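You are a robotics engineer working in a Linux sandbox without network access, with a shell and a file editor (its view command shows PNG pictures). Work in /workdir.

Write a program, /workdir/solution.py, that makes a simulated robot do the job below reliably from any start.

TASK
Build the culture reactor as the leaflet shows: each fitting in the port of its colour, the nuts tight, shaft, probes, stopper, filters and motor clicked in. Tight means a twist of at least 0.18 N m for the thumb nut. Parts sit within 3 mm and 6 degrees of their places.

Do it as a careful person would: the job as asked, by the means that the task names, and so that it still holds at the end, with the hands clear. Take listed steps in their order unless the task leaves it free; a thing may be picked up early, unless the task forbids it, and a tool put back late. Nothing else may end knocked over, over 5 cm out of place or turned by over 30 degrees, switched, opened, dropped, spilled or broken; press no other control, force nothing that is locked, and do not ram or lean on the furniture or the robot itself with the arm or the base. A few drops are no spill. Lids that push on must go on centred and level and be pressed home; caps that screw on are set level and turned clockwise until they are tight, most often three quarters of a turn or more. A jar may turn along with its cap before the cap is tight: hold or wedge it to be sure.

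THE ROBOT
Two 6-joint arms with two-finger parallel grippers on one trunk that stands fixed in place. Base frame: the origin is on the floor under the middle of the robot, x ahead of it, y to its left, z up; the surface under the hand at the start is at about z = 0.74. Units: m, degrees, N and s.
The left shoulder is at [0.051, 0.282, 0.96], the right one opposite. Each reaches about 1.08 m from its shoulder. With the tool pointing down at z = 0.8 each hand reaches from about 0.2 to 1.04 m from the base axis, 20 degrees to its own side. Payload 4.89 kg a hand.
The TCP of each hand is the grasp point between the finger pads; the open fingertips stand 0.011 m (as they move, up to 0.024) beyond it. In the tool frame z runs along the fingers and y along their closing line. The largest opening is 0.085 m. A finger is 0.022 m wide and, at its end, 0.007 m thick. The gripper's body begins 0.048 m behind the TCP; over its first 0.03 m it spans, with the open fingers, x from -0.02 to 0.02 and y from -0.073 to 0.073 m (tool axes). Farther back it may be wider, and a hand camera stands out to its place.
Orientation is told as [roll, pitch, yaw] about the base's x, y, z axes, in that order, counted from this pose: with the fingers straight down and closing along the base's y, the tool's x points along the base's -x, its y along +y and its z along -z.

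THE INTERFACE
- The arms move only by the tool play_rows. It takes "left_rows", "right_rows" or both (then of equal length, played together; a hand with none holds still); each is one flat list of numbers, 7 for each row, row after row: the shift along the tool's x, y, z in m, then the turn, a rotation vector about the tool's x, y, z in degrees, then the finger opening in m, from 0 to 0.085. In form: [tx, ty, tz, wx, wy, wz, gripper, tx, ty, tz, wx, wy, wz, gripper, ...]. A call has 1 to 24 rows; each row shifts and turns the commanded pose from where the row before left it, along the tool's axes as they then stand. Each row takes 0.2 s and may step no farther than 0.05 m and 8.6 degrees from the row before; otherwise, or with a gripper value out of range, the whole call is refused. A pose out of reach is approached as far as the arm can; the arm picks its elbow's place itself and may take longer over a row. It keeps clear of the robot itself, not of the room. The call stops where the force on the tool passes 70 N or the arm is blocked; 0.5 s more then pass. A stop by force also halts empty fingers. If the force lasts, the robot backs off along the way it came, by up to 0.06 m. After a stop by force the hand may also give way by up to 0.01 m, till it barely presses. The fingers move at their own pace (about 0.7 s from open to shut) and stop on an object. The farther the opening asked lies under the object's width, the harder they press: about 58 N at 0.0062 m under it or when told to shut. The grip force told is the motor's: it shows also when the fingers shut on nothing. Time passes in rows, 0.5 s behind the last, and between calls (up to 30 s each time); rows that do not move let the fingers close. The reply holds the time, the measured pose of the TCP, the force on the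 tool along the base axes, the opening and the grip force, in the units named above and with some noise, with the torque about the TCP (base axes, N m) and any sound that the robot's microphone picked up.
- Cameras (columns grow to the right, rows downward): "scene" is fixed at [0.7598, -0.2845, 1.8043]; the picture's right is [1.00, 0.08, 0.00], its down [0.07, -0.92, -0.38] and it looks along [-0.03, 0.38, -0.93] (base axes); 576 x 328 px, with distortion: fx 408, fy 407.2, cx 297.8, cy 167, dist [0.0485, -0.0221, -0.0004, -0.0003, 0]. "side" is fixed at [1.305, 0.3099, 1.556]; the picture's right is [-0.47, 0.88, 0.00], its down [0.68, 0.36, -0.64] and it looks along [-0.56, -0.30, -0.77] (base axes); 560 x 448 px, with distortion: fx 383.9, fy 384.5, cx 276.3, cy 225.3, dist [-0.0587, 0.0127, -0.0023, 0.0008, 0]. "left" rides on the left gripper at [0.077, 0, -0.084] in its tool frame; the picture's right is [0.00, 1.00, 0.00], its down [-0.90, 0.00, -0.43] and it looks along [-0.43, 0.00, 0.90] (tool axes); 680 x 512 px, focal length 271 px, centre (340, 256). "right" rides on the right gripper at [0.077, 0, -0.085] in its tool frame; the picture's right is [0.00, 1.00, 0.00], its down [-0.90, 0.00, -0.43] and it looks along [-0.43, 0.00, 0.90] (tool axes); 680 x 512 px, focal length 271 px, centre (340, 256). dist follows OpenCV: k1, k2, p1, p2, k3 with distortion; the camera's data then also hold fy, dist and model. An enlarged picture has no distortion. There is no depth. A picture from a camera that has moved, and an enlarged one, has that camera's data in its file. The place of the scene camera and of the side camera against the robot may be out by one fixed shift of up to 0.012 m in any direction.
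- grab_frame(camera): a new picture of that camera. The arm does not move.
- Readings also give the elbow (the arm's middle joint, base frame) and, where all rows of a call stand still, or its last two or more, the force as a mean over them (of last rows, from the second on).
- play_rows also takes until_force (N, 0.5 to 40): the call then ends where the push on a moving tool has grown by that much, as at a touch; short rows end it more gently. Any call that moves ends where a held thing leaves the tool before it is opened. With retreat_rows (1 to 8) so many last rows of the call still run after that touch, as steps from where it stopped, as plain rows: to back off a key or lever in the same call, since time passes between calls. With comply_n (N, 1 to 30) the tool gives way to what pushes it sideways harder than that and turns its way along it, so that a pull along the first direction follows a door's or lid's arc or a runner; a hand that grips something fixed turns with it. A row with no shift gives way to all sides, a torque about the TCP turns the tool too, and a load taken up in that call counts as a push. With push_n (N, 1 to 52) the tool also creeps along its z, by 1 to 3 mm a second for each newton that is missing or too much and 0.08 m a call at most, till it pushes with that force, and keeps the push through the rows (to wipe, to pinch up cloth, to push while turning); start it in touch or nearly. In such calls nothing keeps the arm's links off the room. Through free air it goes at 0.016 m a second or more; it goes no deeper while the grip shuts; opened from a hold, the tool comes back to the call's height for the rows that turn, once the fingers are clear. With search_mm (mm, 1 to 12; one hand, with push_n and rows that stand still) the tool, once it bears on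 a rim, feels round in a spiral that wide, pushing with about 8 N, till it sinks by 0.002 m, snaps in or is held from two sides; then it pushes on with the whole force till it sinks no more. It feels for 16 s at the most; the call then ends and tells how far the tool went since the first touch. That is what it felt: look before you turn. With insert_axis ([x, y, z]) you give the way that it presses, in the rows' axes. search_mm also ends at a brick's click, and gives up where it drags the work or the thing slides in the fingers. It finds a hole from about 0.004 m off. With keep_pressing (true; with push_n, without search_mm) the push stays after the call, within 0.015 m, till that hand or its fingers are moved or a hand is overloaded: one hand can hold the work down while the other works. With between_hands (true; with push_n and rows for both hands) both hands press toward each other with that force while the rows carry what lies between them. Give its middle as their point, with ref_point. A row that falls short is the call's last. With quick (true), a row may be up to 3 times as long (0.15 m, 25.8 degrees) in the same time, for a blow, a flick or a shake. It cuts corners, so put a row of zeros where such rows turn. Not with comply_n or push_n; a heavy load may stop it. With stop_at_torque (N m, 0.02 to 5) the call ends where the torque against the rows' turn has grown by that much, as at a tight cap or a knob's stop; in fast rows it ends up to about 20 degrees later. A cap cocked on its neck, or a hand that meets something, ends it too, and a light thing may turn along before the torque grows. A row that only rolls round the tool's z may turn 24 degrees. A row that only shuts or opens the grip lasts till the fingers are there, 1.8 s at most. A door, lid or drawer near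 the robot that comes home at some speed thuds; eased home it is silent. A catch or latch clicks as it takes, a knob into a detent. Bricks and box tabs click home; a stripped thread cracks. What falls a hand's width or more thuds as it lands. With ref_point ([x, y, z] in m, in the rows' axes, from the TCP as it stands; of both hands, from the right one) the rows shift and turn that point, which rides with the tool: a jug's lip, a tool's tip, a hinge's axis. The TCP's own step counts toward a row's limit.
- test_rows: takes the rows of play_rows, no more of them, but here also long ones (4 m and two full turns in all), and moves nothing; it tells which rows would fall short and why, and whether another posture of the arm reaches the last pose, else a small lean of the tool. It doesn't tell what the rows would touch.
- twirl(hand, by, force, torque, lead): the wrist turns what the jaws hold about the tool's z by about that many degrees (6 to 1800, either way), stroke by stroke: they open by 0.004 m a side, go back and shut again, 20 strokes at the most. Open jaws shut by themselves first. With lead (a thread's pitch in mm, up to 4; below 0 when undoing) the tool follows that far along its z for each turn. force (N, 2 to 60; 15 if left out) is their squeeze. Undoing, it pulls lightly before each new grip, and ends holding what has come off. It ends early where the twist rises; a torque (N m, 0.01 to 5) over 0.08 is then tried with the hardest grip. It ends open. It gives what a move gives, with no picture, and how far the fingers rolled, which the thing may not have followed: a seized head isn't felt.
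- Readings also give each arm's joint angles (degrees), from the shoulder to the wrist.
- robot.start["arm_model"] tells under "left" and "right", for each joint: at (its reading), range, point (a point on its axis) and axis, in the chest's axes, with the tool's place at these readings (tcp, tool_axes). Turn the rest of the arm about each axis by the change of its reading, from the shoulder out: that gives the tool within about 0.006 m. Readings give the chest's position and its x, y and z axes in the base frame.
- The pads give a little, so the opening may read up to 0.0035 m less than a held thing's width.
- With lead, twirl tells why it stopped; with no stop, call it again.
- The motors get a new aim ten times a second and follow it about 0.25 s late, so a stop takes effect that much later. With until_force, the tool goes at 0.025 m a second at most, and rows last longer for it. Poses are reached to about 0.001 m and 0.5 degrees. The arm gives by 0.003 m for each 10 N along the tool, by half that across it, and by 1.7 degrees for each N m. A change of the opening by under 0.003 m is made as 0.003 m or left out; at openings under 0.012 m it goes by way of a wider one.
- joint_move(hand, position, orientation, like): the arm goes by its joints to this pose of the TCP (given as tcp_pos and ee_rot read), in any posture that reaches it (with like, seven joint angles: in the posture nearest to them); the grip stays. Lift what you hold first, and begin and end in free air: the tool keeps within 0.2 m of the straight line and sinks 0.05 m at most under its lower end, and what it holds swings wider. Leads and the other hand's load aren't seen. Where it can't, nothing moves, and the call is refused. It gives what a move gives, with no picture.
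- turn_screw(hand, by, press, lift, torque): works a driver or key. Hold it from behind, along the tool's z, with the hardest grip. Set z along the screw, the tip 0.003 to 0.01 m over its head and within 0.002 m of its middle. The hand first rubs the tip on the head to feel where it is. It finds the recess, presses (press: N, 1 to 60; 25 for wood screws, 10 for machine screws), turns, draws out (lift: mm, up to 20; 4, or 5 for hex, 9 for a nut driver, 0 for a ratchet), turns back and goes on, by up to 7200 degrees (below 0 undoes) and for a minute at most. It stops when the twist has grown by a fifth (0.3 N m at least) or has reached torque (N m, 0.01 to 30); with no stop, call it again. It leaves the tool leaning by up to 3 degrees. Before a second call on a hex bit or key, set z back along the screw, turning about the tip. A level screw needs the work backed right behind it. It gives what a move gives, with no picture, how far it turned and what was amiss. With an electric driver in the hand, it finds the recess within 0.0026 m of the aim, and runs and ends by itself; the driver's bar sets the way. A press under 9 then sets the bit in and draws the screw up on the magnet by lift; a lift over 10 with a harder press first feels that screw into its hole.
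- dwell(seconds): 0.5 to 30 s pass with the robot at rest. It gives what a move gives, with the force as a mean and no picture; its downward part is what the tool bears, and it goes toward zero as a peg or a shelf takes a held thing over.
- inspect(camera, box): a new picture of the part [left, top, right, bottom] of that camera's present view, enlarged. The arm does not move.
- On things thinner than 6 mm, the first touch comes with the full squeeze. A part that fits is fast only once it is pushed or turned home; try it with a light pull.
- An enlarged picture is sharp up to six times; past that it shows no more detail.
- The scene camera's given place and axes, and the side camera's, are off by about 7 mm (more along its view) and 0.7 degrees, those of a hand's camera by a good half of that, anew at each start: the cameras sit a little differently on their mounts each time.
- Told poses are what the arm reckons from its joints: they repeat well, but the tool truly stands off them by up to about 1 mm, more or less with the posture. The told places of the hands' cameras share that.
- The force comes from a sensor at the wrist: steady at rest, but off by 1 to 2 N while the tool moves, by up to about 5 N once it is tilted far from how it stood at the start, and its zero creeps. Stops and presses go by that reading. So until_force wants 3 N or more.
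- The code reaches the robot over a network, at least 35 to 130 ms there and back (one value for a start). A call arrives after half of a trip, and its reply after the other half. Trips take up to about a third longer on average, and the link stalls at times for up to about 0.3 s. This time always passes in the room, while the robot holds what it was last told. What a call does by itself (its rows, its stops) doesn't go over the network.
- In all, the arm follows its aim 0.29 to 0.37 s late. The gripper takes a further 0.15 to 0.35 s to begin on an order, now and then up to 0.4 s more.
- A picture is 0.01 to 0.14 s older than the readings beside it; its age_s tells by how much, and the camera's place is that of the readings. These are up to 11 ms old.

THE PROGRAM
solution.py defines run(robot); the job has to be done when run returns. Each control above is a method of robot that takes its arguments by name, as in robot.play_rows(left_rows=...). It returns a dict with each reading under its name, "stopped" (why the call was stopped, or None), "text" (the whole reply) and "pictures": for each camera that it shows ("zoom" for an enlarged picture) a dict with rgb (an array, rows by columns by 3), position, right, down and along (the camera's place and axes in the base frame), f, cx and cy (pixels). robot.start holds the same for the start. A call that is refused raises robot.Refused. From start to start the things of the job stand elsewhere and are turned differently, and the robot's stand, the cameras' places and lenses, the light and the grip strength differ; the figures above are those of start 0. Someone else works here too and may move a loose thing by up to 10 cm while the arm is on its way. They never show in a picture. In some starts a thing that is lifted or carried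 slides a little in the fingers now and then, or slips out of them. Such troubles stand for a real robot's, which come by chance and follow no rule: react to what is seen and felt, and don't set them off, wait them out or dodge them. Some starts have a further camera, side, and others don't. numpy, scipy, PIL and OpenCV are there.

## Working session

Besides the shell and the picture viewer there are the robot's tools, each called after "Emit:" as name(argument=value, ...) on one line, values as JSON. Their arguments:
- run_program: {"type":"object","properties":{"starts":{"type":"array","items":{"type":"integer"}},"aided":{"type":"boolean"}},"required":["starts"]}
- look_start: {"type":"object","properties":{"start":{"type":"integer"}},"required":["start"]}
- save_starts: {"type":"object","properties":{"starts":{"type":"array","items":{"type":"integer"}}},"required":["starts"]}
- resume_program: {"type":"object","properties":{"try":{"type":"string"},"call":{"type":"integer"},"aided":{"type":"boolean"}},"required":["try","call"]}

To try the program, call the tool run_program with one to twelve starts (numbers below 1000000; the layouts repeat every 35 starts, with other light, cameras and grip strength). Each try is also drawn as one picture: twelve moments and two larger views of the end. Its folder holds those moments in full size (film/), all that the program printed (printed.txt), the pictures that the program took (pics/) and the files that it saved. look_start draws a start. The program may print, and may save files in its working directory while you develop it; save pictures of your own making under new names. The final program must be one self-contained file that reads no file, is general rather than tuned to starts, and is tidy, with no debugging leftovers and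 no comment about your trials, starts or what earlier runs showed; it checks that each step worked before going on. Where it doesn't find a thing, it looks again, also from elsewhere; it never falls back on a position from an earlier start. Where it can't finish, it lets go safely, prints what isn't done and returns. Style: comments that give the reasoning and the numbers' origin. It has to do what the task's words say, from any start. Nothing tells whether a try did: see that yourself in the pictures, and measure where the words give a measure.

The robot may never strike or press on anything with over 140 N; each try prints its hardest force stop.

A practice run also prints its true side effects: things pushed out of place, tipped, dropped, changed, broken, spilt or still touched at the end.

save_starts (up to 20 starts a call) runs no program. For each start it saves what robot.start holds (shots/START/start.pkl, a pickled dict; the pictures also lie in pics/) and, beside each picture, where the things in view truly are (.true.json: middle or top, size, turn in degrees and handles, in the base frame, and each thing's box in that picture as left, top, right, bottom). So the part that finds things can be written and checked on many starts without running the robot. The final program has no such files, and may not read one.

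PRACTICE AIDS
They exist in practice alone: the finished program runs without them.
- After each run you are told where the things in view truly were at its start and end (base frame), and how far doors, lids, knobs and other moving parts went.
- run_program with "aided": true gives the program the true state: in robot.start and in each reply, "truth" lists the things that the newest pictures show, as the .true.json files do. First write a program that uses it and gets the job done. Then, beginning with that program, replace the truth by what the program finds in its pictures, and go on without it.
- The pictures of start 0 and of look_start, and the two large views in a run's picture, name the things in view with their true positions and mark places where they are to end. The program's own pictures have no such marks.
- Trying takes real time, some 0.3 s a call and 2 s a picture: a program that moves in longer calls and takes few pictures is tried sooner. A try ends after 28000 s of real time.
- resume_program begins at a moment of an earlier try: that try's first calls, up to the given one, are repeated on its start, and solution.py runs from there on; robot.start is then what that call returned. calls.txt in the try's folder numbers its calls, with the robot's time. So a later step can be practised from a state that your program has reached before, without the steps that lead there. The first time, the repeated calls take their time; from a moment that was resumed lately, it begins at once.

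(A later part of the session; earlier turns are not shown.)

```bash
cd /workdir/dev; cat p3_vision.py p4_arm.py
```

```text
from p2_world import *


# ---------------------------------------------------------------- pictures

# Colours as (log R/G, log B/G), read from pictures of the kit; light and cameras shift them by up to about 0.2.
COLOURS = {'red': (1.2, -0.1), 'blue': (-0.75, 0.7), 'yellow': (0.17, -1.25), 'green': (-0.95, -0.75),
           'orange': (0.63, -0.7), 'gasket': (0.8, -0.42), 'black': (0.0, 0.0)}


def sample(image, uv):
    """Values between pixels; 0 outside the picture."""
    flat = uv.reshape(-1, 2).astype(np.float32)
    rows = np.resize(flat, (len(flat) // 1024 + 1, 1024, 2))  # OpenCV takes no very long single row
    values = cv2.remap(image, rows, None, cv2.INTER_LINEAR).reshape(-1, *image.shape[2:])
    return values[:len(flat)].reshape(*uv.shape[:-1], *image.shape[2:])


def slopes(image):
    return cv2.Scharr(image, -1, 1, 0, scale=1 / 32), cv2.Scharr(image, -1, 0, 1, scale=1 / 32)


def edge_grain(image, noise):
    """Edge strength (0 to 1) times the cosine and the sine of twice the edge normal's direction, and the strength
    itself. In the first two, edges that run any way at random average to 0."""
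    gx, gy = slopes(image)
    xx, yy, xy = (cv2.transform(product, np.ones((1, 3))) for product in (gx * gx, gy * gy, gx * gy))
    return cv2.merge([value / (xx + yy + np.float32(noise)) for value in (xx - yy, 2 * xy, xx + yy)])


class View:
    """One picture of a hand camera, with the hand as it stood."""

    def __init__(self, picture, arm):
        u, _, vt = np.linalg.svd(np.stack([picture['right'], picture['down'], picture['along']], 1))
        self.told, self.arm = pose(picture['position'], u @ vt), arm
        self.f, self.centre = picture['f'], np.array([picture['cx'], picture['cy']])
        self.rgb, self.size = picture['rgb'], np.array(picture['rgb'].shape[1::-1])
        self.hand = Thing('hand', hand_shape(round(arm.opening / MM)), arm.at)
        self.grains = {}

    @property
    def T(self):
        return self.told @ self.arm.camera_fix

    def project(self, points):
        seen = apply(inverse(self.T), points)
        return seen[..., :2] / np.maximum(seen[..., 2:], 0.01) * self.f + self.centre

    def inside(self, uv, border=0):
        return ((uv > border) & (uv < self.size - 1 - border)).all(-1)

    def pixel(self, point):
        """The size of a pixel at that point."""
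        return max(apply(inverse(self.T), point)[2], 0.05) / self.f

    def image(self):
        """The root of the brightness, whose noise is much the same in light and shade."""
        return cv2.GaussianBlur(np.sqrt(self.rgb.astype(np.float32) + 4), (0, 0), 0.8)

    def blurred(self, sigma):
        return cv2.GaussianBlur(self.image, (0, 0), sigma)

    def chroma(self):
        logs = np.log(cv2.GaussianBlur(self.rgb, (0, 0), 1).astype(np.float32) + 8)
        return logs[..., [0, 2]] - logs[..., [1]]

    def grain(self, level):
        """The edges at 1 / 2^level of the picture's size, and the slope that counts as half an edge."""
        if level not in self.grains:
            image = self.image
            for _ in range(level):
                image = cv2.pyrDown(image)
            gx, gy = slopes(image)
            noise = max(8 * np.median((gx * gx + gy * gy)[::4, ::4].sum(2)), 0.02)
            self.grains[level] = cv2.GaussianBlur(edge_grain(image, noise), (0, 0), 0.7), math.sqrt(noise)
        return self.grains[level]

    def unhidden(self, points, things):
        eye, free = self.T[:3, 3], np.ones(len(points), bool)
        middle = points.mean(0)
        spread, way = np.linalg.norm(points - middle, axis=1).max(), unit(middle - eye)
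        for thing in [self.hand, *things]:
            if np.linalg.norm(np.cross(thing.middle - eye, way)) < thing.shape.ball[1] + spread:
                back = inverse(thing.T)
                slack = -1.5 * MM if thing is self.hand else 0.25 * MM
                free &= ~thing.shape.hides(apply(back, points), apply(back, eye), slack)
        return free

    def outline(self, thing, others, gap):
        """The thing's visible edge points, where they show, and the edges' normals there."""
        points, ways = thing.shape.outline(apply(inverse(thing.T), self.T[:3, 3]), gap)
        points, ways = apply(thing.T, points), ways @ thing.T[:3, :3].T
        uv = self.project(points)
        along = (self.project(points + 0.1 * MM * ways) - uv) * self.pixel(thing.middle) / (0.1 * MM)
        keep = self.inside(uv, 3) & (np.linalg.norm(along, axis=1) > 0.25)
        if keep.any():
            keep[keep] = self.unhidden(points[keep], [thing, *others])
        return points[keep], uv[keep], unit(along[keep][:, ::-1] * [1, -1])


def agreement(thing, views, others, shifts=np.zeros((1, 3)), tolerance=0.4 * MM):
    """For each shift of the thing: the share of its visible outline that runs along edges in the pictures,
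    within about the tolerance. Also gives that outline's length."""
    total, count = np.zeros(len(shifts)), 0
    gap = max(min(thing.shape.ball[1] / 9, 4 * tolerance), 1.5 * MM)
    for view in views:
        points, _, normals = view.outline(thing, others, gap)
        if len(points):
            level = int(np.clip(round(math.log2(tolerance / view.pixel(thing.middle))), 0, 4))
            grain = sample(view.grain(level)[0], view.project(points + shifts[:, None]) / 2 ** level)
            nx, ny = normals.T
            total += grain[..., 0] @ (nx * nx - ny * ny) + grain[..., 1] @ (2 * nx * ny)
            count += len(points)
    return total / max(count, 12), count * gap / max(len(views), 1)


def shift_grid(reach, step, first=(1, 0, 0), second=(0, 1, 0)):
    k = np.arange(-math.ceil(reach / step), math.ceil(reach / step) + 1) * step
    a, b = np.meshgrid(k, k)
    near = np.hypot(a, b) < reach + step / 2
    return a[near][:, None] * first + b[near][:, None] * second


def best_poses(thing, poses, views, others, shifts, tolerance):
    """Each pose with the shift that suits it best; the best of them come first."""
    trials = []
    for T in poses:
        scores = agreement(thing.moved(T), views, others, shifts, tolerance)[0]
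        trials.append((scores.max(), shifted(T, shifts[scores.argmax()])))
    return [T for _, T in sorted(trials, key=lambda trial: -trial[0])]


def edge_offsets(view, uv, normals, reach):
    """How many pixels along each normal the nearest good edge lies, and its weight."""
    steps = np.arange(-math.ceil(reach) - 2, math.ceil(reach) + 2.1, 0.5)
    profile = sample(view.image, uv[:, None] + steps[:, None] * normals[:, None])
    slope = np.linalg.norm(profile[:, 2:] - profile[:, :-2], axis=2)
    steps, noise = steps[1:-1], view.grain(0)[1]
    peak = (slope[:, 1:-1] >= slope[:, :-2]) & (slope[:, 1:-1] >= slope[:, 2:])
    strength = slope[:, 1:-1] ** 2 / (slope[:, 1:-1] ** 2 + (2 * noise) ** 2) * peak
    k, i = (strength * np.exp(-0.5 * (steps[1:-1] / reach) ** 2)).argmax(1), np.arange(len(uv))
    a, b, c = slope[i, k], slope[i, k + 1], slope[i, k + 2]
    offset = steps[k + 1] + 0.25 * (a - c) / np.minimum(a - 2 * b + c, -1e-6)
    return offset, strength[i, k] * view.inside(uv, reach + 2)


def refine(freedoms, views, others, reaches, arms=()):
    """Moves things, and the cameras of the given arms on their mounts, till outlines lie on edges.
    `freedoms` gives for each thing a 6 x n matrix: the shifts and turns (about its middle) that it may make,
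    each as large as it is likely to be. `reaches` are the distances over which edges are sought, in turn."""
    # The cameras are out by "a good half" of 7 mm and 0.7 degrees, says the robot's description.
    mount = np.diag([4 * MM] * 3 + [math.radians(0.4)] * 3)
    blocks = {**freedoms, **{arm: mount for arm in arms}}
    ends = np.cumsum([0] + [m.shape[1] for m in blocks.values()])
    place = {key: slice(a, b) for key, a, b in zip(blocks, ends, ends[1:])}
    gone = np.zeros(ends[-1])
    for reach in reaches:
        rows, offsets, weights = [], [], []
        for view, thing in itertools.product(views, freedoms):
            rest = [t for t in [*others, *freedoms] if t is not thing]
            pixel = view.pixel(thing.middle)
            points, uv, normals = view.outline(thing, rest, max(min(thing.shape.ball[1] / 25, 7 * pixel), 0.7 * MM))
            if len(points) < 6:
                continue
            offset, weight = edge_offsets(view, uv, normals, max(reach / pixel, 1.5))
            seen = apply(inverse(view.T), points)
            pull = np.c_[normals, -(normals * seen[:, :2]).sum(1) / seen[:, 2]] * view.f * pixel / seen[:, 2:]
            row = np.zeros((len(points), ends[-1]))
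            if view.arm in arms:
                row[:, place[view.arm]] = -np.c_[pull, np.cross(seen, pull)] @ mount
            pull = pull @ view.T[:3, :3].T
            row[:, place[thing]] = np.c_[pull, np.cross(points - thing.middle, pull)] @ freedoms[thing]
            # Neighbouring points err alike, so all of one outline count as some 25 of 0.12 mm or 0.4 pixels.
            error = max(0.12 * MM, 0.4 * pixel)
            rows.append(row / error)
            offsets.append(offset * pixel / error)
            weights.append(np.c_[weight * min(1, 25 / len(points)), 0 * weight + max(reach / error / 3, 1)])
        if not rows:
            return
        J, e, (weight, scale) = np.concatenate(rows), np.concatenate(offsets), np.concatenate(weights).T
        step = np.zeros(ends[-1])
        for _ in range(6):
            w = weight / (1 + ((e - J @ step) / scale) ** 2)
            step = np.linalg.solve(J.T @ (w[:, None] * J) + np.eye(len(step)), J.T @ (w * e) - gone)
        gone += step
        for key, matrix in blocks.items():
            change = matrix @ step[place[key]]
            change = pose(change[:3], Rotation.from_rotvec(change[3:]).as_matrix())
            if key in freedoms:
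                key.T = pose(key.middle) @ change @ pose(-key.middle) @ key.T
            else:
                key.camera_fix = key.camera_fix @ change


def freedom(across, up=0.0, yaw=0.0, tilt=0.0):
    """The freedom of a thing that rests on something level."""
    return np.diag([across, across, up, *np.radians([tilt, tilt, yaw])])
from p3_vision import *


# ---------------------------------------------------------------- one arm

class Trouble(Exception):
    """A step went wrong; it can be tried again after a new look."""


OPEN = 0.085
CAMERA = pose((0.077, 0, -0.084), np.array([[0, -0.903, -0.43], [1, 0, 0], [0, -0.43, 0.903]]))  # in the tool
PICTURE, FOCAL = np.array([680, 512]), 271
CRUISE = 1.12  # TCP height that passes over everything; the leaflet, the tallest thing, ends at 1.0
TIGHT, ROOMY = 3 * MM, 15 * MM  # room to keep when going straight up or down, and when travelling


def viewpoint(point, yaw, lean, off, distance):
    """The hand's pose from which the camera sees the point at that distance, `off` degrees from the tool's z
    toward the fingers."""
    axes = hand_axes(yaw, lean)
    ray = axes @ turn((0, 1, 0), -off) @ UP
    return pose(point - distance * ray - axes @ CAMERA[:3, 3], axes)


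class Arm:
    def __init__(self, robot, side, world):
        self.robot, self.side, self.world = robot, side, world
        self.sign = 1 if side == 'left' else -1
        self.linkage = Linkage((0.06, 0.42 * self.sign, 0.96))  # the first joint, from robot.start["arm_model"]
        self.home = pose((0.32, 0.55 * self.sign, 1.15), hand_axes(0))  # out of the other arm's way
        self.camera_fix, self.calibrated = np.eye(4), False  # how the camera sits off its told place
        self.held, self.hold = None, None  # the part in the fingers and its pose in the tool's frame
        self.heard, self.sag = '', np.zeros(6)
        self.read(robot.start)
        self.aim, self.grip = self.at, min(self.opening, OPEN)  # what the arm was last told

    def read(self, reply):
        axes = Rotation.from_euler('xyz', reply[self.side + '_ee_rot'], degrees=True).as_matrix() @ FINGERS_DOWN
        self.at = pose(reply[self.side + '_tcp_pos'], axes)
        self.force, self.torque = (np.array(reply[f'{self.side}_wrist_{what}']) for what in ('force', 'torque'))
        self.opening = reply[self.side + '_opening']
        self.heard += ' '.join(text for text in reply.get('text', '').split('\n') if 'heard' in text)
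        if self.held:
            self.held.T = self.at @ self.hold
        return reply

    # ---- moving

    def play(self, path=(), grip=None, still=0, step=0.04, degrees=8.2, **options):
        """Runs through the poses in rows of at most that step and turn. Gives the reason of an early stop."""
        self.grip = self.grip if grip is None else float(np.clip(grip, 0, OPEN))
        fine = [T for A, B in zip([self.aim, *path], path) for T in line(A, B, step / 4, degrees / 4)]
        rows, stopped = [], None
        for T, following in itertools.zip_longest(fine, fine[1:]):
            farther = np.full(6, np.inf) if following is None else motion(self.aim, following)
            if np.linalg.norm(farther[:3]) > step or np.linalg.norm(farther[3:]) > degrees:
                rows.append([*motion(self.aim, T), self.grip])
                self.aim = T
        rows += [[0] * 6 + [self.grip]] * still
        for k in range(0, len(rows), 24):
            flat = [round(float(value), 7) for row in rows[k:k + 24] for value in row]
            stopped = self.read(self.robot.play_rows(**{self.side + '_rows': flat}, **options))['stopped']
            if stopped:
                break
        if stopped: log('    stop', mm(self.at[:3, 3]), 'aim', dm(self.at, self.aim)[0], self.force, self.torque, stopped[:90])  # dev
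        if stopped or 'push_n' in options:
            self.aim = self.at
        if self.held and self.opening < self.held.kind.width - 4 * MM:
            name, self.held.lost, self.held = self.held.name, True, None
            raise Trouble(f'the {name} slipped out of the fingers')
        return stopped

    def move(self, path=(), **options):
        stopped = self.play(path, **options)
        if stopped:
            raise Trouble(stopped)

    def steer(self, T, **options):
        """Goes straight to a pose near by, allowing for how far the arm stands off its aim. Part of that is
        the joints' play, which comes out differently each time, so it is averaged over the last moves."""
        self.sag = (self.sag + motion(self.at, self.aim)) / 2
        log('    off', *dm(self.aim, self.at))  # dev
        return self.play([T @ pose(self.sag[:3], turn(self.sag[3:], np.linalg.norm(self.sag[3:])))], still=1, **options)

    def room(self, path, opening, ignore=()):
        """For each pose, how far the hand, its load and the wrist stay from everything else."""
        ignore = [*ignore, self.held]
        elbow, fore, first, second = self.linkage.chain(self.linkage.joints(path)[0])[0]
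        # Forearm and wrist are tubes 80 mm across, whose caps stand out a little beyond the joints.
        tubes = [(fore, elbow, (0.1, 0.2, 0.3, 0.45, 0.6)), (fore, first, (-0.15, 0.25, 0.65)),
                 (first, second, (-0.15, 0.3, 0.7, 1.15)), (second, path[:, :3, 3], (-0.08,))]
        balls = np.stack([a + k * (b - a) for a, b, shares in tubes for k in shares], 1)
        room = self.world.clearance(balls, ignore, 0.07).min(1) - 0.05
        return np.minimum(room, self.world.room(hand_shape(round(opening / MM)), path, ignore))

    def laden_room(self, path, opening):
        if not self.held:
            return self.room(path, opening)
        return np.minimum(self.room(path, self.opening), self.world.room(self.held.shape, path @ self.hold, [self.held]))

    def climb(self, T, z):
        """The poses from T up to that height, drawing back toward the shoulder only as far as the reach demands."""
        path = [T]
        for _ in range(math.ceil((z - T[2, 3]) / 0.01)):
            back = unit((self.linkage.foot - path[-1][:3, 3]) * (1, 1, 0))
            steps = np.array([shifted(path[-1], 0.01 * UP + k * back) for k in np.arange(0, 0.03, 0.002)])
            reached = self.linkage.joints(steps)[1]
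            if not reached.any():
                break
            path.append(steps[reached.argmax()])

    def open_above(self, T, opening, ignore=(), least=TIGHT):
        """Whether the hand can come down to the pose from above."""
        path = self.climb(T, CRUISE)
        return all(self.room(part, opening, ignore).min() > least for part in (path[1:6], path[6:14], path[14::2]) if len(part))

    def go(self, T, grip=None):
        """Goes up, across and down to the pose, as low as leaves room. Empty fingers change their opening
        on the way across."""
        grip = self.grip if grip is None or self.held else grip
        top = max(self.aim[2, 3], T[2, 3])
        for z in (0, *np.arange(top, max(top, CRUISE) + 0.15, 0.04)):
            up, down = self.climb(self.aim, z), self.climb(T, z)
            across = self.linkage.sweep(up[-1], down[-1])
            if self.laden_room(across[::-2], max(grip, self.grip)).min() < ROOMY:
                continue
            rooms = self.laden_room(up[::2], self.grip), self.laden_room(down[::2], grip)
            if all(room.min() > min(TIGHT / 2, room[0] - 1 * MM) for room in rooms):
                self.move(up[1:], step=0.03)
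                self.move(across, grip=grip)
                self.move(down[-2::-1], step=0.03)
                self.sag = np.zeros(6)
                return
        raise Trouble('there is no clear way for the hand')

    def rise(self, by):
        """Rises out of a touch, and forgets what the touch may have left between the arm's aim and its place."""
        self.move(self.climb(self.aim, self.aim[2, 3] + by)[1:], step=0.02, still=1)
        log('    risen', *dm(self.aim, self.at))  # dev
        self.aim = self.at

    def park(self):
        if np.abs(self.aim - self.home).max() > 0.01:
            self.go(self.home)

    # ---- looking

    def picture(self, box):
        reply = self.robot.inspect(camera=self.side, box=[int(round(edge)) for edge in box])
        return View(reply['pictures']['zoom'], self)

    def look(self, point, radius):
        """An enlarged picture that holds a ball of that radius round the point. It is taken once the arm is at
        rest, since a picture is older than the readings that tell the camera's place."""
        self.move(still=1)
        seen = apply(inverse(self.at @ CAMERA @ self.camera_fix), point)
        slant = np.linalg.norm(seen) / seen[2]  # things look stretched toward the picture's border
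        half = PICTURE / 2 * np.clip(radius * FOCAL * slant / seen[2] / (PICTURE[1] / 2), 1 / 6, 1)
        middle = np.clip(seen[:2] / seen[2] * FOCAL + PICTURE / 2, half, PICTURE - half)
        return self.picture([*(middle - half), *(middle + half)])

    def sees(self, path, point, ignore):
        """From which of the poses the camera has a free line to the point."""
        eyes = (path @ CAMERA)[:, :3, 3]
        sight = point + unit(eyes - point)[:, None] * np.arange(0.012, 0.15, 0.006)[:, None]
        return self.world.clearance(sight, [*ignore, self.held], 0.01).min(1) > 3 * MM

    def peer(self, thing, point, radius, distance, yaw=None, slant=10):
        """Goes to where the camera sees the point from about that distance, yaw and slant, and takes a picture."""
        yaw = bearing(-self.aim[:3, 0]) if yaw is None else yaw
        choices = np.array(list(itertools.product(range(0, 360, 15), (-20, 0, 20, 35), (0, 10, 25), (1, 1.4, 2))))
        poses = np.array([viewpoint(point, y, lean, off, distance * far) for y, lean, off, far in choices])
        y, lean, off, far = choices.T
        cost = np.abs(wrap(y - yaw)) / 6 + np.abs(lean) + np.abs(lean + off - slant) + 50 * far
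        cost += 100 * ~self.sees(poses, point, [thing])
        order = [k for k in np.argsort(cost) if self.linkage.joints(poses[k])[1][0]]
        for k in order[:200]:
            if self.laden_room(poses[k:k + 1], OPEN)[0] > ROOMY and self.open_above(poses[k], OPEN):
                self.go(poses[k], grip=OPEN)  # open fingers hide the least
                return self.look(point, radius)
        raise Trouble(f'the camera cannot be brought to the {thing.name}')
```

```bash
cd /workdir/dev; cat p5_survey.py
```

```text
from p4_arm import *


# ---------------------------------------------------------------- finding things on the bench

class Plan:
    """Several pictures laid over each other as seen from above. Only what lies at the chosen height coincides."""
    CELL = 3 * MM

    def __init__(self, views, low=(0.15, -0.65), high=(1.4, 0.7)):
        self.views, self.low = views, np.array(low[:2])
        self.size = tuple(int(n) for n in (np.array(high[:2]) - self.low) / self.CELL)
        self.chromas, self.layers = [view.chroma() for view in views], {}

    def laid(self, images, z):
        """The images, one for each view, on the level z, and where each of them reaches."""
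        maps, masks = [], []
        for view, image in zip(self.views, images):
            lens = np.array([[view.f, 0, view.centre[0]], [0, view.f, view.centre[1]], [0, 0, 1]])
            level = np.array([[self.CELL, 0, self.low[0]], [0, self.CELL, self.low[1]], [0, 0, z], [0, 0, 1]])
            H = lens @ inverse(view.T)[:3] @ level
            ahead = np.add.outer(H[2, 1] * np.arange(self.size[1]), H[2, 0] * np.arange(self.size[0])) + H[2, 2] > 0
            both = cv2.warpPerspective(np.dstack([image, np.ones(image.shape[:2], np.float32)]), H, self.size,
                                       flags=cv2.INTER_LINEAR | cv2.WARP_INVERSE_MAP)
            maps.append(both[..., :-1])
            masks.append((both[..., -1:] > 0.99) & ahead[..., None])
        return np.array(maps), np.array(masks)

    def mean(self, images, z):
        maps, masks = self.laid(images, z)
        return (maps * masks).sum(0) / np.maximum(masks.sum(0), min(2, len(maps))).astype(np.float32)

    def colour(self, name, z):
        """How much each place looks like that colour; 'bench' is any bluish, 'other' any other colour."""
        if (name, z) not in self.layers:
            if name in COLOURS:
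                images = [np.exp(-((c - np.float32(COLOURS[name])) ** 2).sum(2) / 0.18) for c in self.chromas]
            else:
                blues = [c[..., 1] - c[..., 0] for c in self.chromas]  # the bench fills over a quarter of the pictures
                least = np.percentile([blue[::8, ::8] for blue in blues], 80) - 0.15
                images = [((blue > least) == (name == 'bench')).astype(np.float32) for blue in blues]
            self.layers[name, z] = self.mean([cv2.GaussianBlur(i, (0, 0), 1.5) for i in images], z)[..., 0]
        return self.layers[name, z]

    def grain(self, z):
        """As View.grain, for edges that lie on that level."""
        if z not in self.layers:
            maps, masks = self.laid([view.blurred(0.9) for view in self.views], z)
            total, count = 0, 0
            for image, mask in zip(maps, masks):
                mask = cv2.erode(mask.astype(np.uint8), np.ones((3, 3)))[..., None]
                total, count = total + edge_grain(image, 0.05) * mask, count + mask
            self.layers[z] = cv2.GaussianBlur(total / np.maximum(count, 2).astype(np.float32), (0, 0), 0.7)
        return self.layers[z]

    def cell(self, point):
        return (np.asarray(point)[..., :2] - self.low) / self.CELL

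    def point(self, cell):
        return np.asarray(cell) * self.CELL + self.low

    def hunt(self, marks, yaws, allowed):
        """The best place and turn for a pattern. `marks(yaw)` lists its (map, offset, weight)."""
        x, y, w, h = cv2.boundingRect(allowed.astype(np.uint8))
        best = -np.inf, None
        for yaw in yaws:
            score = np.zeros((h, w), np.float32)
            for layer, offset, weight in marks(yaw):
                middle = np.array([x + (w - 1) / 2, y + (h - 1) / 2]) + np.round(offset[:2] / self.CELL)
                cv2.scaleAdd(cv2.getRectSubPix(layer, (w, h), middle), weight, score, score)
            _, top, _, (u, v) = cv2.minMaxLoc(score, allowed[y:y + h, x:x + w].astype(np.uint8))
            if top > best[0]:
                best = top, standing(*self.point((x + u, y + v)), yaw=yaw)
        return best[1]

    def hunt_colours(self, spots, yaws, allowed):
        def marks(yaw):
            return [(self.colour(colour, round(TABLE + p[2], 3)), turn(UP, yaw) @ p, 1 / len(spots)) for p, colour in spots]
        return self.hunt(marks, yaws, allowed)

    def hunt_outline(self, corners, z, yaws, allowed):
        """As above, for a polygon of edges on one level."""
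        grain = cv2.split(self.grain(z))
        sides = list(zip(corners, np.roll(corners, -1, 0)))
        points = [(a + (b - a) * k, bearing(b - a) + 90) for a, b in sides
                  for k in np.linspace(0.1, 0.9, round(np.linalg.norm(b - a) / 0.012))]

        def marks(yaw):
            return [(grain[k], turn(UP, yaw)[:2, :2] @ p, heading(2 * (normal + yaw))[k] / len(points))
                    for p, normal in points for k in (0, 1)]
        return self.hunt(marks, yaws, allowed)

    def area(self, polygon, grown=0.0):
        mask = np.zeros(self.size[::-1], np.uint8)
        cv2.fillConvexPoly(mask, cv2.convexHull(np.round(self.cell(polygon)).astype(np.int32)), 1)
        if grown > 0:
            return cv2.distanceTransform(1 - mask, cv2.DIST_L2, 3) * self.CELL <= grown
        return cv2.distanceTransform(mask, cv2.DIST_L2, 3) * self.CELL > -grown

    def bench(self):
        """The corners of the rectangle round the large bluish patches."""
        blue = cv2.morphologyEx((self.colour('bench', TABLE) > 0.6).astype(np.uint8), cv2.MORPH_OPEN, np.ones((7, 7)))
        patches, _ = cv2.findContours(blue, cv2.RETR_EXTERNAL, cv2.CHAIN_APPROX_SIMPLE)
        least = max(map(cv2.contourArea, patches)) / 12
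        return self.point(cv2.boxPoints(cv2.minAreaRect(np.concatenate([p for p in patches if cv2.contourArea(p) > least]))))

    def clutter(self, known, allowed):
        """Places with edges that the known things do not account for, strongest first."""
        images = []
        for view in self.views:
            free = np.ones(view.rgb.shape[:2], np.uint8)
            hand = [apply(view.hand.T, piece) for piece in view.hand.shape.pieces]
            for points in hand + [apply(thing.T, thing.shape.skin) for thing in known]:
                points = points[apply(inverse(view.T), points)[:, 2] > 0.03]
                if len(points):
                    cv2.fillConvexPoly(free, cv2.convexHull(view.project(points).astype(np.int32)), 0)
            free = cv2.erode(free, np.ones((11, 11))).astype(np.float32)
            detail = ((view.blurred(0.6) - view.blurred(2.4)) ** 2).sum(2)  # shadows are too soft to show in this
            images.append(np.dstack([free * detail / (detail + 0.1 + 10 * np.median(detail[::4, ::4])), free]))
        maps, masks = self.laid([cv2.GaussianBlur(image, (0, 0), 1.2) for image in images], TABLE + 0.012)
        edges, seen = cv2.split(cv2.GaussianBlur((maps * masks).sum(0), (0, 0), 8 * MM / self.CELL))
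        density = edges / np.maximum(seen, min(1.5, len(maps)))
        floor = np.median(density[allowed & (seen > 0.5)]) if (allowed & (seen > 0.5)).any() else 0
        peaks = (density == cv2.dilate(density, np.ones((11, 11)))) & (density > floor + 0.2) & allowed
        v, u = np.nonzero(peaks)
        order = np.argsort(-density[v, u])
        return [self.point((u[k], v[k])) for k in order]


BIG = ('base', 'head plate', 'rack', 'leaflet', 'holder')


def rectangle(length, width):
    return np.array([(-1, -1), (1, -1), (1, 1), (-1, 1)]) * [length / 2, width / 2]


def leaflet_spots():
    """Paper along the sheet's lower edge, bench before it and beside its ends."""
    along = np.linspace(-0.2, 0.2, 11)
    spots = [((x, 0.008, 0), 'other') for x in along] + [((x, -0.008, 0), 'bench') for x in along]
    for x, y in itertools.product((-1, 1), (0.02, 0.06, 0.1, 0.14)):
        spots += [((x * 0.2, y, 0), 'other'), ((x * 0.22, y, 0), 'bench')]
    return [(np.array(p), colour) for p, colour in spots]


def find_big_things(views, world):
    """Looks for the large things that are lost, with all that they carry."""
    plan = Plan(views)
    if world.bench is None:
        world.bench = plan.bench()
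    side = bearing(world.bench[1] - world.bench[0])
    squarely = [side + quarter + skew for quarter in (0, 90, 180, 270) for skew in (-6, -3, 0, 3, 6)]
    free, found = plan.area(world.bench, -0.03), {}
    # Each is hunted by what stands out most, then turned and shifted till its outline fits.
    for name in sorted(BIG, key=lambda name: world.one(name).lost):
        thing = world.one(name)
        if thing.carrier:
            continue
        whole, others = world.whole(thing)
        if thing.lost:
            spots = [spot for spot in whole.shape.spots if spot[1] != 'black']
            if name == 'leaflet':
                T, yaws, reach = plan.hunt_colours(leaflet_spots(), squarely, free), (-1.5, 0, 1.5), 12 * MM
            elif len(spots) < 12:
                low, high = thing.shape.box
                T = plan.hunt_outline(rectangle(*(high - low)[:2]), TABLE + high[2], range(0, 180, 4), free)
                yaws, reach = (-2, 0, 2, 178, 180, 182), 6 * MM
            else:
                T = plan.hunt_colours(spots, range(0, 360, 6), free)
                yaws, reach = (range(0, 360, 5), 2 * MM) if name == 'base' else ((-4, 0, 4), 6 * MM)
            near = [view for view in views if view.inside(view.project(apply(T, whole.shape.ball[0])))]
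            others = [t for t in others if not t.lost]
            whole.T = best_poses(whole, spins(T, yaws), near, others, shift_grid(reach, 2 * MM), 2 * MM)[0]
            world.move(thing, whole.T)
            found[thing], thing.lost = whole, False
        free[plan.area(apply(whole.T, whole.shape.skin), 0.01)] = False
    arms = list({view.arm for view in views if not view.arm.calibrated})
    reaches = (6 * MM, 4 * MM, 2.5 * MM, 1.5 * MM, 1 * MM)
    refine({whole: freedom(5 * MM, yaw=3) for whole in found.values()}, views, [], reaches, arms)
    for thing, whole in found.items():
        world.move(thing, whole.T)


def resting_poses(kind, usual):
    """The part's poses on the bench at the origin: as the kit is laid out, or any way it may fall."""
    poses, step = [], next(a for a in (15, 10, 6, 4) if math.radians(a) * kind.shape.ball[1] < 6 * MM or a == 4)
    for rest in kind.rests:
        tilt = angle(rest[:3, 2], UP)
        if not usual or abs(tilt - kind.tilt) < 5:
            period = 360 if 5 < tilt < 175 else kind.period or step
            poses += [standing(0, 0, yaw=yaw) @ rest for yaw in range(0, period, step)]
    return poses


def nearest_views(views, point, others, count):
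    """The views that show the point best."""
    def shows(view):
        return view.inside(view.project(point), 0.025 / view.pixel(point)) and view.unhidden(point[None], others)[0]
    return sorted(filter(shows, views), key=lambda view: angle(view.T[:3, 3] - point, UP))[:count]


def fit_part(name, poses, views, others, reach):
    """The part in the best of the poses, shifted by up to `reach`, and how much speaks for it: the length of
    its outline, times what its agreement has over that of a wrong part on the same spot."""
    model, trials = Thing(name, KINDS[name].shape, poses[0]), []
    for T in best_poses(model, poses, views, others, shift_grid(reach, 1.5 * MM), 1.2 * MM)[:len(poses) // 8 + 1]:
        thing = model.moved(T)
        refine({thing: freedom(2 * MM, yaw=6)}, views, others, (2 * MM, 1 * MM))
        score, length = agreement(thing, views, others, tolerance=0.6 * MM)
        trials.append((thing, (score[0] - 0.25) * math.sqrt(length)))
    return max(trials, key=lambda trial: trial[1])


def find_small_parts(views, world, usual):
    """Looks for the small parts that are lost: on the bench, in the holder and where they last were. Those that
    fit best are taken first, so that the hub of an impeller is not taken for the sleeve."""
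    wanted = [t for t in world.things if t.lost]
    known, plan, trials = [t for t in world.things[1:] if not t.lost], Plan(views), []

    def attempt(name, poses, point, reach, carrier=None):
        thing, gain = fit_part(name, poses, nearest_views(views, point, known, 3), known, reach)
        trials.append((gain, thing, carrier))
    for point in plan.clutter(known, plan.area(world.bench, -0.012))[:30]:
        for name in {t.name for t in wanted}:
            poses = [shifted(T, (*point, 0)) for T in resting_poses(KINDS[name], usual)]
            attempt(name, poses, np.array([*point, TABLE + 0.012]), max(16 * MM, KINDS[name].length / 2))
    for thing in wanted:
        attempt(thing.name, [thing.T], thing.middle + thing.shape.ball[1] * UP, 3 * MM, thing.carrier)
    if any(t.name == 'filter' for t in wanted):
        for x, _ in HOLDER_HOLES:
            T = world.one('holder').T @ pose(np.array([x, 0, HOLDER_TOP - 10]) * MM)  # on its cone, 10 mm from its end
            attempt('filter', [T], T[:3, 3] + 0.03 * UP, 3 * MM, world.one('holder'))
    found = []
    for gain, seen, carrier in sorted(trials, key=lambda trial: -trial[0]):
        thing = next((t for t in wanted if t.lost and t.name == seen.name), None)
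        apart = all(other.shape.distance(apply(inverse(other.T), seen.middle[None]), 0.01)[0] > 8 * MM for other in found)
        if gain > 0.03 and thing and apart:
            thing.T, thing.carrier, thing.lost = seen.T, carrier, False
            found.append(thing)
            log('  found', thing.name, mm(thing.middle), 'tilt %.0f gain %.3f' % (angle(thing.T[:3, 2], UP), gain))  # dev
```

```bash
cd /workdir/dev; cat p6_hand.py
```

```text
from p5_survey import *


# ---------------------------------------------------------------- handling one part

PAD = 11 * MM  # half a finger's width
ALL_ROUND = range(0, 360, 10)
LEANS = (0, 12, 22, 30, 38, 45, 52, 60, 75, 90, 105, 120)  # between the fingers and the part's axis
SLACK, RELEASE = 9 * MM, 7 * MM  # how much wider than the part the fingers are when they come and when they leave
HOVER = 30 * MM  # how high over its seat's mouth a part waits while it is looked at
FINE = (1.2 * MM, 0.6 * MM, 0.3 * MM)  # distances over which edges are sought in close pictures
PRESENT = 0.3  # least agreement of a part that is really there; a bare bench gives about 0.1


class Seat:
    """Where a part belongs: its pose in the host's frame (no host: the bench), how far it slides in, and how
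    far short of the end the hand lets go of it."""

    def __init__(self, host, local, depth=0, short=0):
        self.host, self.local, self.depth, self.short = host, local, depth * MM, short * MM

    @property
    def T(self):
        return self.host.T @ self.local if self.host else self.local

    @property
    def mouth(self):
        return self.T[:3, 3] + self.depth * UP


def grasps(thing, steepest):
    """Poses of the hand in the part's frame, those most nearly along its axis first, and the part's frames to
    try them in: all round if it stands, else those that have the hand more or less on top."""
    kind, lows, flip = thing.kind, thing.kind.lows, np.eye(4)
    lying = 25 < thing.tilt < 155
    frames = spins(thing.T, bearing(-thing.T[2, :3]) + np.array([0, -8, 8, -15, 15, -22, 22, -30, 30]) if lying else ALL_ROUND)
    if thing.tilt >= 155:  # on its head, it is taken from the other end
        lows, flip = [5 * MM], pose(kind.length * UP, turn((0, 1, 0), 180))
    closed = hand_shape(round(kind.width / MM) + 1)
    for lean, low in itertools.product(LEANS, lows):
        sin, cos = math.sin(math.radians(lean)), abs(math.cos(math.radians(lean)))
        # How far the pads' leading corner passes the axis. On a lying part the tips have to stay off the bench,
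        # and a shallow grasp lets the hand roll toward one finger.
        passes = [PAD * cos + 12 * MM * sin]
        if lying:
            spare = apply(frames[0], (12 * MM * sin, 0, low + PAD * sin))[2] - TABLE - 2 * MM
            spare -= PAD * abs(math.cos(math.radians(lean - thing.tilt + 90)))
            deepest = passes[0] + min(spare, 0) / math.sin(math.radians(thing.tilt))
            passes = [deepest, 2.5 * MM] if deepest > 4 * MM else [deepest] if deepest > 2 * MM else []
        for beyond, axes in itertools.product(passes, [hand_axes(180, -lean), hand_axes(0, lean)][:2 if lean else 1]):
            grasp = flip @ pose((beyond - PAD * cos, 0, low + PAD * sin) - tip_length(kind.width) * axes[:, 2], axes)
            if angle(grasp[:3, 2], -UP) < steepest + 1 and closed.distance(apply(inverse(grasp), kind.shape.skin), MM).min() > 0:
                yield frames, grasp


def way_out(thing):
    """How far a part must be lifted straight up: 40 mm off the bench, and 125 out of a hole and past its neighbours."""
    return 0.125 if thing.name in RACK and thing.tilt < 25 or thing.T[2, 3] > TABLE + 0.04 else 0.04


class Hand(Arm):
    def __init__(self, *basics):
        super().__init__(*basics)
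        self.shunned = []  # poses in which the hand failed to take a part

    # ---- choosing grasps

    def stances(self, frames, grasp, opening, rise, thing, point=None, least=TIGHT):
        """Those of the part's frames in which the hand can take up the grasp and rise from it, best first:
        with more room, a free sight of the point, and less turning of the wrist."""
        poses = frames @ grasp
        joints, able = self.linkage.joints(poses)
        able &= self.linkage.joints(raised(poses, rise))[1] & (poses[:, 2, 2] < -0.45)
        for T in self.shunned:
            able &= (np.abs(poses - T)[:, :3] > [0.25, 0.25, 0.25, 0.01]).any((1, 2))
        if not able.any():
            return
        frames, poses, joints = frames[able], poses[able], joints[able]
        room = self.room(poses, opening, [thing])
        merit = np.minimum(room, 8 * MM) - 0.5 * MM * np.abs(joints[:, 5] - self.linkage.joints(self.aim)[0][0, 5])
        merit -= 1 * MM * (np.abs(joints[:, 5]) > 2.7) + 1 * MM * (joints[:, 2] < 0.35)  # near the joints' ends
        if point is not None:
            merit += 3 * MM * self.sees(raised(poses, rise), point, [thing])
        for k in np.argsort(-merit):
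            if room[k] > least and self.open_above(poses[k], opening, [thing], least):
                yield frames[k]

    def stance(self, *conditions, **more):
        return next(self.stances(*conditions, **more), None)

    def takes(self, thing, steepest=180):
        """The grasps in which the hand can take the part from where it is."""
        for frames, grasp in grasps(thing, steepest):
            starts = self.stances(frames, grasp, thing.kind.width + SLACK, way_out(thing), thing, thing.middle)
            for frame in itertools.islice(starts, None if thing.kind.keyed else 1):
                yield inverse(thing.T) @ frame @ grasp

    def puts(self, thing, grasp, seat, least=TIGHT):
        """The part's frame at the seat in which the hand can best let go of it, or None."""
        frames = spins(raised(seat.T, seat.short), [0] if thing.kind.keyed else ALL_ROUND)
        rise = seat.depth - seat.short + HOVER
        return self.stance(frames, grasp, thing.kind.width + RELEASE, rise, thing, seat.mouth, least)

    def plan(self, thing, seat, steepest):
        """A grasp that serves both where the part is and at the seat, or None."""
        return next((grasp for grasp in self.takes(thing, steepest) if self.puts(thing, grasp, seat) is not None), None)

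    # ---- taking a part

    def miss(self, thing, why):
        """Gives up on the part's place, and on that of the rack or holder that it stood in."""
        thing.lost = True
        if thing.carrier:
            thing.carrier.lost = True
        raise Trouble(why)

    def fit(self, thing, views, poses, reach):
        """Fits a part that rests somewhere to close pictures, and gives it with its agreement. It may lean a little
        where it stands in a hole."""
        others = self.world.apart_from(thing)
        seen = fit_part(thing.name, poses, views, others, reach)[0]
        refine({seen: freedom(2 * MM, 0.2 * MM, 3, 0.7 if thing.carrier else 0)}, views, others, FINE)
        return seen, agreement(seen, views[-1:], others)[0][0]

    def accept(self, thing, seen, score, view):
        log('fit', thing.name, mm(seen.middle), 'by', mm(seen.middle - thing.middle), 'tilt %.1f' % seen.tilt, 'agree %.2f' % score, (seen, view))  # dev
        if score < PRESENT:
            self.miss(thing, f'the {thing.name} is not where it was')
        thing.T = seen.T

    def examine(self, thing):
        """Measures the part from above, and gives the picture. End-on, a rod looks much like the hole that it
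        stands in, so it is seen from a slant."""
        radius = thing.shape.ball[1]
        view = self.peer(thing, thing.middle, radius + 14 * MM, radius + 0.16, slant=30 if thing.carrier else 10)
        yaws = (-4, 0, 4) if thing.kind.keyed or thing.tilt > 25 else range(0, thing.kind.period or 1, 15)
        poses = [pose(thing.middle, turn(UP, yaw)) @ pose(-thing.middle) @ thing.T for yaw in yaws]
        seen, score = self.fit(thing, [view], poses, (6 if thing.carrier else 12) * MM)
        if not thing.carrier and not thing.kind.keyed:  # from close by, it may plainly rest in another way than thought
            poses = [shifted(T, thing.middle * (1, 1, 0)) for T in resting_poses(thing.kind, usual=False)]
            seen, score = max((seen, score), self.fit(thing, [view], poses, 12 * MM), key=lambda fit: fit[1] + 0.1 * (fit[0] is seen))
        self.accept(thing, seen, score, view)
        return view

    def pick(self, thing, grasp, view):
        kind = thing.kind
        self.shunned.append(thing.T @ grasp)
        self.go(raised(thing.T @ grasp, 0.04), grip=kind.width + SLACK)
        views = [view, self.look(thing.middle, thing.shape.ball[1] + 6 * MM)]
        self.accept(thing, *self.fit(thing, views, [thing.T], 3 * MM), views[1])
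        if any(self.steer(raised(thing.T @ grasp, height), until_force=7) for height in (12 * MM, 0)):
            self.rise(0.04)
            self.miss(thing, f'the fingers met something on their way to the {thing.name}')
        self.move(grip=0, still=2)
        log('grip', mm(self.opening), dm(thing.T @ grasp, self.at), self.force)  # dev
        if abs(self.opening - kind.width + 1 * MM) > 2 * MM:  # the pads give by about a millimetre
            self.move(grip=kind.width + SLACK, still=1)
            self.rise(0.04)
            self.miss(thing, f'the fingers did not close on the {thing.name} as they should')
        # The pads centre the part between them and lay its axis along their faces.
        hold = inverse(self.at) @ thing.T
        square = Rotation.align_vectors([hold[:3, 2] * (1, 0, 1)], [hold[:3, 2]])[0].as_matrix()
        rotation = square @ hold[:3, :3]
        self.hold = pose(apply(hold, kind.touched) * (1, 0, 1) - rotation @ kind.touched, rotation)
        self.held, thing.carrier = thing, None
        self.shunned.clear()
        self.rise(way_out(thing))

    # ---- putting it in

    def study_hold(self):
        """Measures how the part sits in the fingers. One picture tells little of its distance from the camera, so
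        the part is taken to be near where it was gripped, unless it has plainly slid or swung: tells which."""
        thing, others, kind = self.held, self.world.apart_from(self.held), self.held.kind
        view = self.look(thing.middle, thing.shape.ball[1] + 8 * MM)
        (x, y, z), pivot = self.at[:3, :3].T, apply(thing.T, kind.touched)
        across = np.cross(y, thing.T[:3, 2])

        def best(T, shifts, tolerance):
            """The larger a change, the more clearly it has to show: by 0.005 for each degree or mm."""
            way = np.linalg.norm(apply(T, kind.touched) + shifts - pivot, axis=1) / MM
            scores = agreement(thing.moved(T), [view], others, shifts, tolerance)[0]
            scores -= 0.005 * (angle(T[:3, 2], thing.T[:3, 2]) + way)
            return scores.max(), shifted(T, shifts[scores.argmax()])

        def fitted(T, slide, swing):
            trial = thing.moved(T)
            columns = [[*shift, 0, 0, 0] for shift in (slide * x, 0.4 * MM * y, slide * z)]
            columns += [[*np.cross(w, trial.middle - pivot), *w] for w in np.radians([swing * y, swing * across, 3 * T[:3, 2]])]
            refine({trial: np.array(columns).T}, [view], others, FINE)
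            return best(trial.T, np.zeros((1, 3)), 0.4 * MM)
        step = math.degrees(1.4 * MM / thing.shape.ball[1])
        spun = spins(thing.T, np.arange(-24, 25, 8) if kind.period in (60, 120) else [0])
        trials = [best(pose(pivot, turn(y, swing) @ turn(across, roll)) @ pose(-pivot) @ T, shift_grid(0.01, 0.8 * MM, x, z), 0.6 * MM)
                  for swing in np.arange(-16, 16, step) for roll in (-step, 0, step) for T in spun]
        slid = max((fitted(T, 2 * MM, 4) for _, T in sorted(trials, key=lambda trial: -trial[0])[:8]), key=lambda fit: fit[0])
        kept = fitted(thing.T, 0.4 * MM, 1.5)
        changed = slid[0] > kept[0] + 0.06
        log('hold', '%.2f' % kept[0], dm(thing.T, kept[1]), 'SLID' if changed else 'slid', '%.2f' % slid[0], dm(thing.T, slid[1]), (thing.moved((slid if changed else kept)[1]), view))  # dev
        thing.T = (slid if changed else kept)[1]
        self.hold = inverse(self.at) @ thing.T
        return changed

    def sight(self, seat):
        """Corrects the host's place by what shows round the mouth of the seat, from the posture in which the
        part goes in; the arm's own errors are then the same in the picture and in the move."""
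        host, others = self.world.whole(seat.host)
        view = self.look(seat.mouth, max(0.028, 1.3 * self.held.shape.box[1, 0]))
        refine({host: freedom(1.5 * MM, yaw=0.3)}, [view], others, (2 * MM, *FINE))
        score, length = agreement(host, [view], others)
        log('sight', host.name, dm(seat.host.T, host.T), 'agree %.2f of %.0f' % (score[0], length / MM), (host, view))  # dev
        if score[0] > PRESENT:
            self.world.move(seat.host, host.T)
        elif length > 0.03:  # with less than that in view, the picture tells nothing either way
            self.world.one('rack' if seat.host.name == 'rack' else 'base').lost = True
            raise Trouble(f'the {host.name} is not where it was')

    def place(self, seat):
        """Takes the held part to the seat and slides it in as far as a light push goes. Gives its turn there."""
        thing = self.held

        def above(height):
            return raised(seat.T @ spin @ inverse(self.hold), height)

        def gap():
            return thing.T[2, 3] - seat.T[2, 3] - seat.short
        for _ in range(2):
            frame = self.puts(thing, inverse(self.hold), seat, least=0.5 * MM)
            if frame is None:
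                raise Trouble(f'the {thing.name} cannot be put in as it is held')
            spin = inverse(raised(seat.T, seat.short)) @ frame
            self.go(above(seat.depth + HOVER))
            if not self.study_hold():
                break
        if seat.host:
            self.sight(seat)
        self.heard = ''
        for height in (seat.depth + 12 * MM, seat.depth + 3 * MM, seat.short - 2.5 * MM):
            stopped = self.steer(above(height), until_force=6)
            log('  down', mm(height), dm(above(0), self.at), self.force, stopped and 'STOP', self.heard)  # dev
            if stopped:
                break
        if seat.host and gap() > 4 * MM:
            self.push(8, search_mm=3.5)
            log('  SEARCH', dm(above(0), self.at), self.force, self.heard)  # dev
        if gap() > 4 * MM and not self.clicked():
            self.rise(seat.depth - seat.short + HOVER - gap())
            raise Trouble(f'the {thing.name} did not go in')
        return spin

    def push(self, newtons, path=(), **options):
        """Pushes straight down, then eases off: the arm gives by 0.3 mm a newton, so its aim is that much too deep."""
        down = [float(value) for value in -self.aim[2, :3]]
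        if not self.play(path, still=0 if len(path) else 8, push_n=newtons, insert_axis=down, **options):
            log('    pushed', self.force)  # dev
            self.aim = raised(self.at, -0.3 * MM * newtons)
            self.play([self.at])

    def release(self, seat, spin):
        thing, self.held = self.held, None
        self.move(grip=thing.kind.width + RELEASE, still=1)
        thing.T, thing.carrier = seat.T @ spin, seat.host
        self.rise(0.045)

    def clicked(self):
        return 'snap' in self.heard or 'click' in self.heard

    def press(self, thing):
        """Presses on the part's top with shut fingertips, harder each time, till it clicks. Push fits take up
        to 45 N by the task's description."""
        grasp = pose((0, 0, thing.kind.length + tip_length(0)), FINGERS_DOWN)
        frame = self.stance(spins(thing.T, ALL_ROUND), grasp, 0, 0.02, thing)
        if frame is None:
            raise Trouble(f'the top of the {thing.name} cannot be reached')
        top = frame @ grasp
        self.go(raised(top, 0.02), grip=0)
        self.steer(raised(top, 8 * MM))
        self.steer(raised(top, -3 * MM), until_force=5)
        log('  touch', dm(top, self.at), self.force, self.heard)  # dev
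        for newtons in (20, 35, 50):
            if not self.clicked():
                self.push(newtons)
                log('  press', newtons, dm(top, self.at), self.force, self.heard)  # dev
        self.rise(0.03)
        self.move(grip=thing.kind.width + RELEASE, still=1)

    def confirm(self, thing, seat):
        """Makes sure by a picture, if need be by a second one from the side, that the part sits in its seat."""
        top, radius = apply(thing.T, (0, 0, thing.kind.length - 8 * MM)), max(0.025, 1.2 * thing.shape.box[1, 0])
        others = self.world.apart_from(thing)
        shifts = np.arange(-2 * MM, seat.depth + 2 * MM, 0.5 * MM)[:, None] * UP
        poses, views = spins(thing.T, range(0, thing.kind.period % 360 or 1, 10)), [self.look(top, radius)]
        for second in (False, True):
            if second:
                views.append(self.peer(thing, top, radius, 0.16, bearing(-self.aim[:3, 0]) + 90, slant=30))
            seen = thing.moved(best_poses(thing, poses, views, others, shifts, 0.6 * MM)[0])
            refine({seen: freedom(0.5 * MM, 1 * MM, 2, 0.5)}, views, others, FINE)
            there, high = agreement(seen, views, others)[0][0] > PRESENT, seen.T[2, 3] - seat.T[2, 3]
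            log('confirm', thing.name, mm(seen.T[:3, 3] - seat.T[:3, 3]), 'agree %.2f' % agreement(seen, views, others)[0][0], (seen, views[-1]))  # dev
            if there and high < 2.5 * MM:
                return
        if there:
            thing.T, thing.carrier = seen.T, None
            raise Trouble(f'the {thing.name} sits {high / MM:.0f} mm too high')
        thing.lost = True
        raise Trouble(f'the {thing.name} is not in its seat')

    # ---- the nuts and the base

    def tighten(self, nut):
        """Screws the nut down in strokes of the wrist, with the tool's axis on the stud."""
        grasp = pose((0, 0, 7 * MM + tip_length(nut.kind.width)), FINGERS_DOWN)
        opening = nut.kind.width + 8 * MM
        start = nut.T @ grasp
        roll = math.degrees(self.linkage.joints(start)[0][0, 5])
        sweep = spins(start, roll + np.arange(-156, 157, 12))  # clockwise, from one end of the joint to the other
        clear = self.linkage.joints(sweep)[1] & (self.room(sweep, opening, [nut, nut.carrier]) > TIGHT)
        runs = [list(run) for free, run in itertools.groupby(range(len(sweep)), lambda k: clear[k]) if free]
        sweep = sweep[max(runs, key=len, default=[])]
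        if len(sweep) < 5:
            raise Trouble('there is no room to turn the thumb nut')
        self.go(raised(sweep[0], 0.025), grip=opening)
        if any(self.steer(raised(sweep[0], height), until_force=7) for height in (12 * MM, 0)):
            self.rise(0.04)
            raise Trouble('the fingers met something on their way to the thumb nut')
        stroke = 12 * (len(sweep) - 1)
        sweep = spins(self.aim, range(0, stroke + 1, 12))
        for _ in range(math.ceil(9 * 360 / stroke)):  # the thread is 6 turns long
            self.move(grip=0, still=1)
            stopped = self.play(sweep[1:], degrees=23.9, stop_at_torque=0.1)
            log('  stroke', stroke, mm(self.opening), dm(nut.T @ grasp, self.at)[0], self.force, self.torque, stopped and 'STOP')  # dev
            if stopped:
                break
            self.move(grip=opening, still=1)
            self.move(sweep[-2::-1], degrees=23.9)
        # The last part of a turn is made slowly, to nearly twice the 0.18 N m that counts as tight.
        reply = self.read(self.robot.twirl(hand=self.side, by=90, force=40, torque=0.33))
        log('  twirl', self.torque, reply['stopped'])  # dev
        self.aim, self.grip = self.at, opening
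        self.move(still=1)
        self.rise(0.04)
        if 'torque' not in (reply['stopped'] or ''):
            raise Trouble('the thumb nut did not get tight')

    def drag(self, base, shift):
        """Slides the base over the bench by its vessel's wall, at its leading side so that it does not swing round."""
        wall, opening = (VESSEL_OUTSIDE + VESSEL_INSIDE) / 2 * MM, 22 * MM
        grips = [(frame, pose((wall, 0, VESSEL_TOP * MM), hand_axes(yaw))) for frame in spins(base.T, ALL_ROUND) for yaw in (90, -90)]
        for frame, grasp in sorted(grips, key=lambda grip: -grip[0][:3, 0] @ shift):
            ends = (frame, None), (shifted(frame, shift), base)
            if all(self.stance(end[None], grasp, opening, 0.04, ignore) is not None for end, ignore in ends):
                break
        else:
            raise Trouble('the base cannot be gripped')
        self.go(raised(frame @ grasp, 0.04), grip=opening)
        if any(self.steer(raised(frame @ grasp, height), until_force=7) for height in (0.026, 0)):
            self.rise(0.04)
            self.miss(base, 'the fingers met something on their way to the base')
        self.move(grip=0, still=2)
        before = self.at[:3, 3]
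        self.play([shifted(self.aim, shift)], step=0.005, until_force=35)  # it slides at about 13 N
        log('drag', mm(shift), mm(self.at[:3, 3] - before), mm(self.opening), self.force)  # dev
        self.world.move(base, shifted(base.T, (self.at[:3, 3] - before) * (1, 1, 0)))
        self.aim = self.at
        self.move(grip=opening, still=3)
        self.rise(0.04)

    def pull(self, plate, shift):
        """Slides the head plate over the bench with shut fingertips pressed on its leading edge, which is some
        60 mm nearer than its boss. Tells whether there was a way to."""
        edge = apply(plate.T, PLATE_TOP * MM * UP) + 0.056 * unit(shift)
        for lean, side in itertools.product(LEANS[:8], (1, -1)):
            axes = hand_axes(90 - 90 * side, lean * side)
            grasp = pose(PAD * math.sin(math.radians(lean)) * UP - tip_length(0) * axes[:, 2], axes)
            for frame in self.stances(spins(pose(edge), ALL_ROUND), grasp, 0, 0.02, plate):
                path = line(frame @ grasp, shifted(frame @ grasp, shift))
                if self.linkage.reaches(path) and self.room(path, 0, [plate]).min() > TIGHT and self.open_above(path[-1], 0, [plate]):
                    self.go(raised(frame @ grasp, 0.02), grip=0)
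                    self.steer(raised(frame @ grasp, 8 * MM))
                    self.steer(raised(frame @ grasp, -3 * MM), until_force=5)
                    self.push(12, [shifted(self.aim, shift)], step=0.005)  # four times the plate's weight
                    self.rise(0.03)
                    plate.lost = True
                    return True
        return False
```

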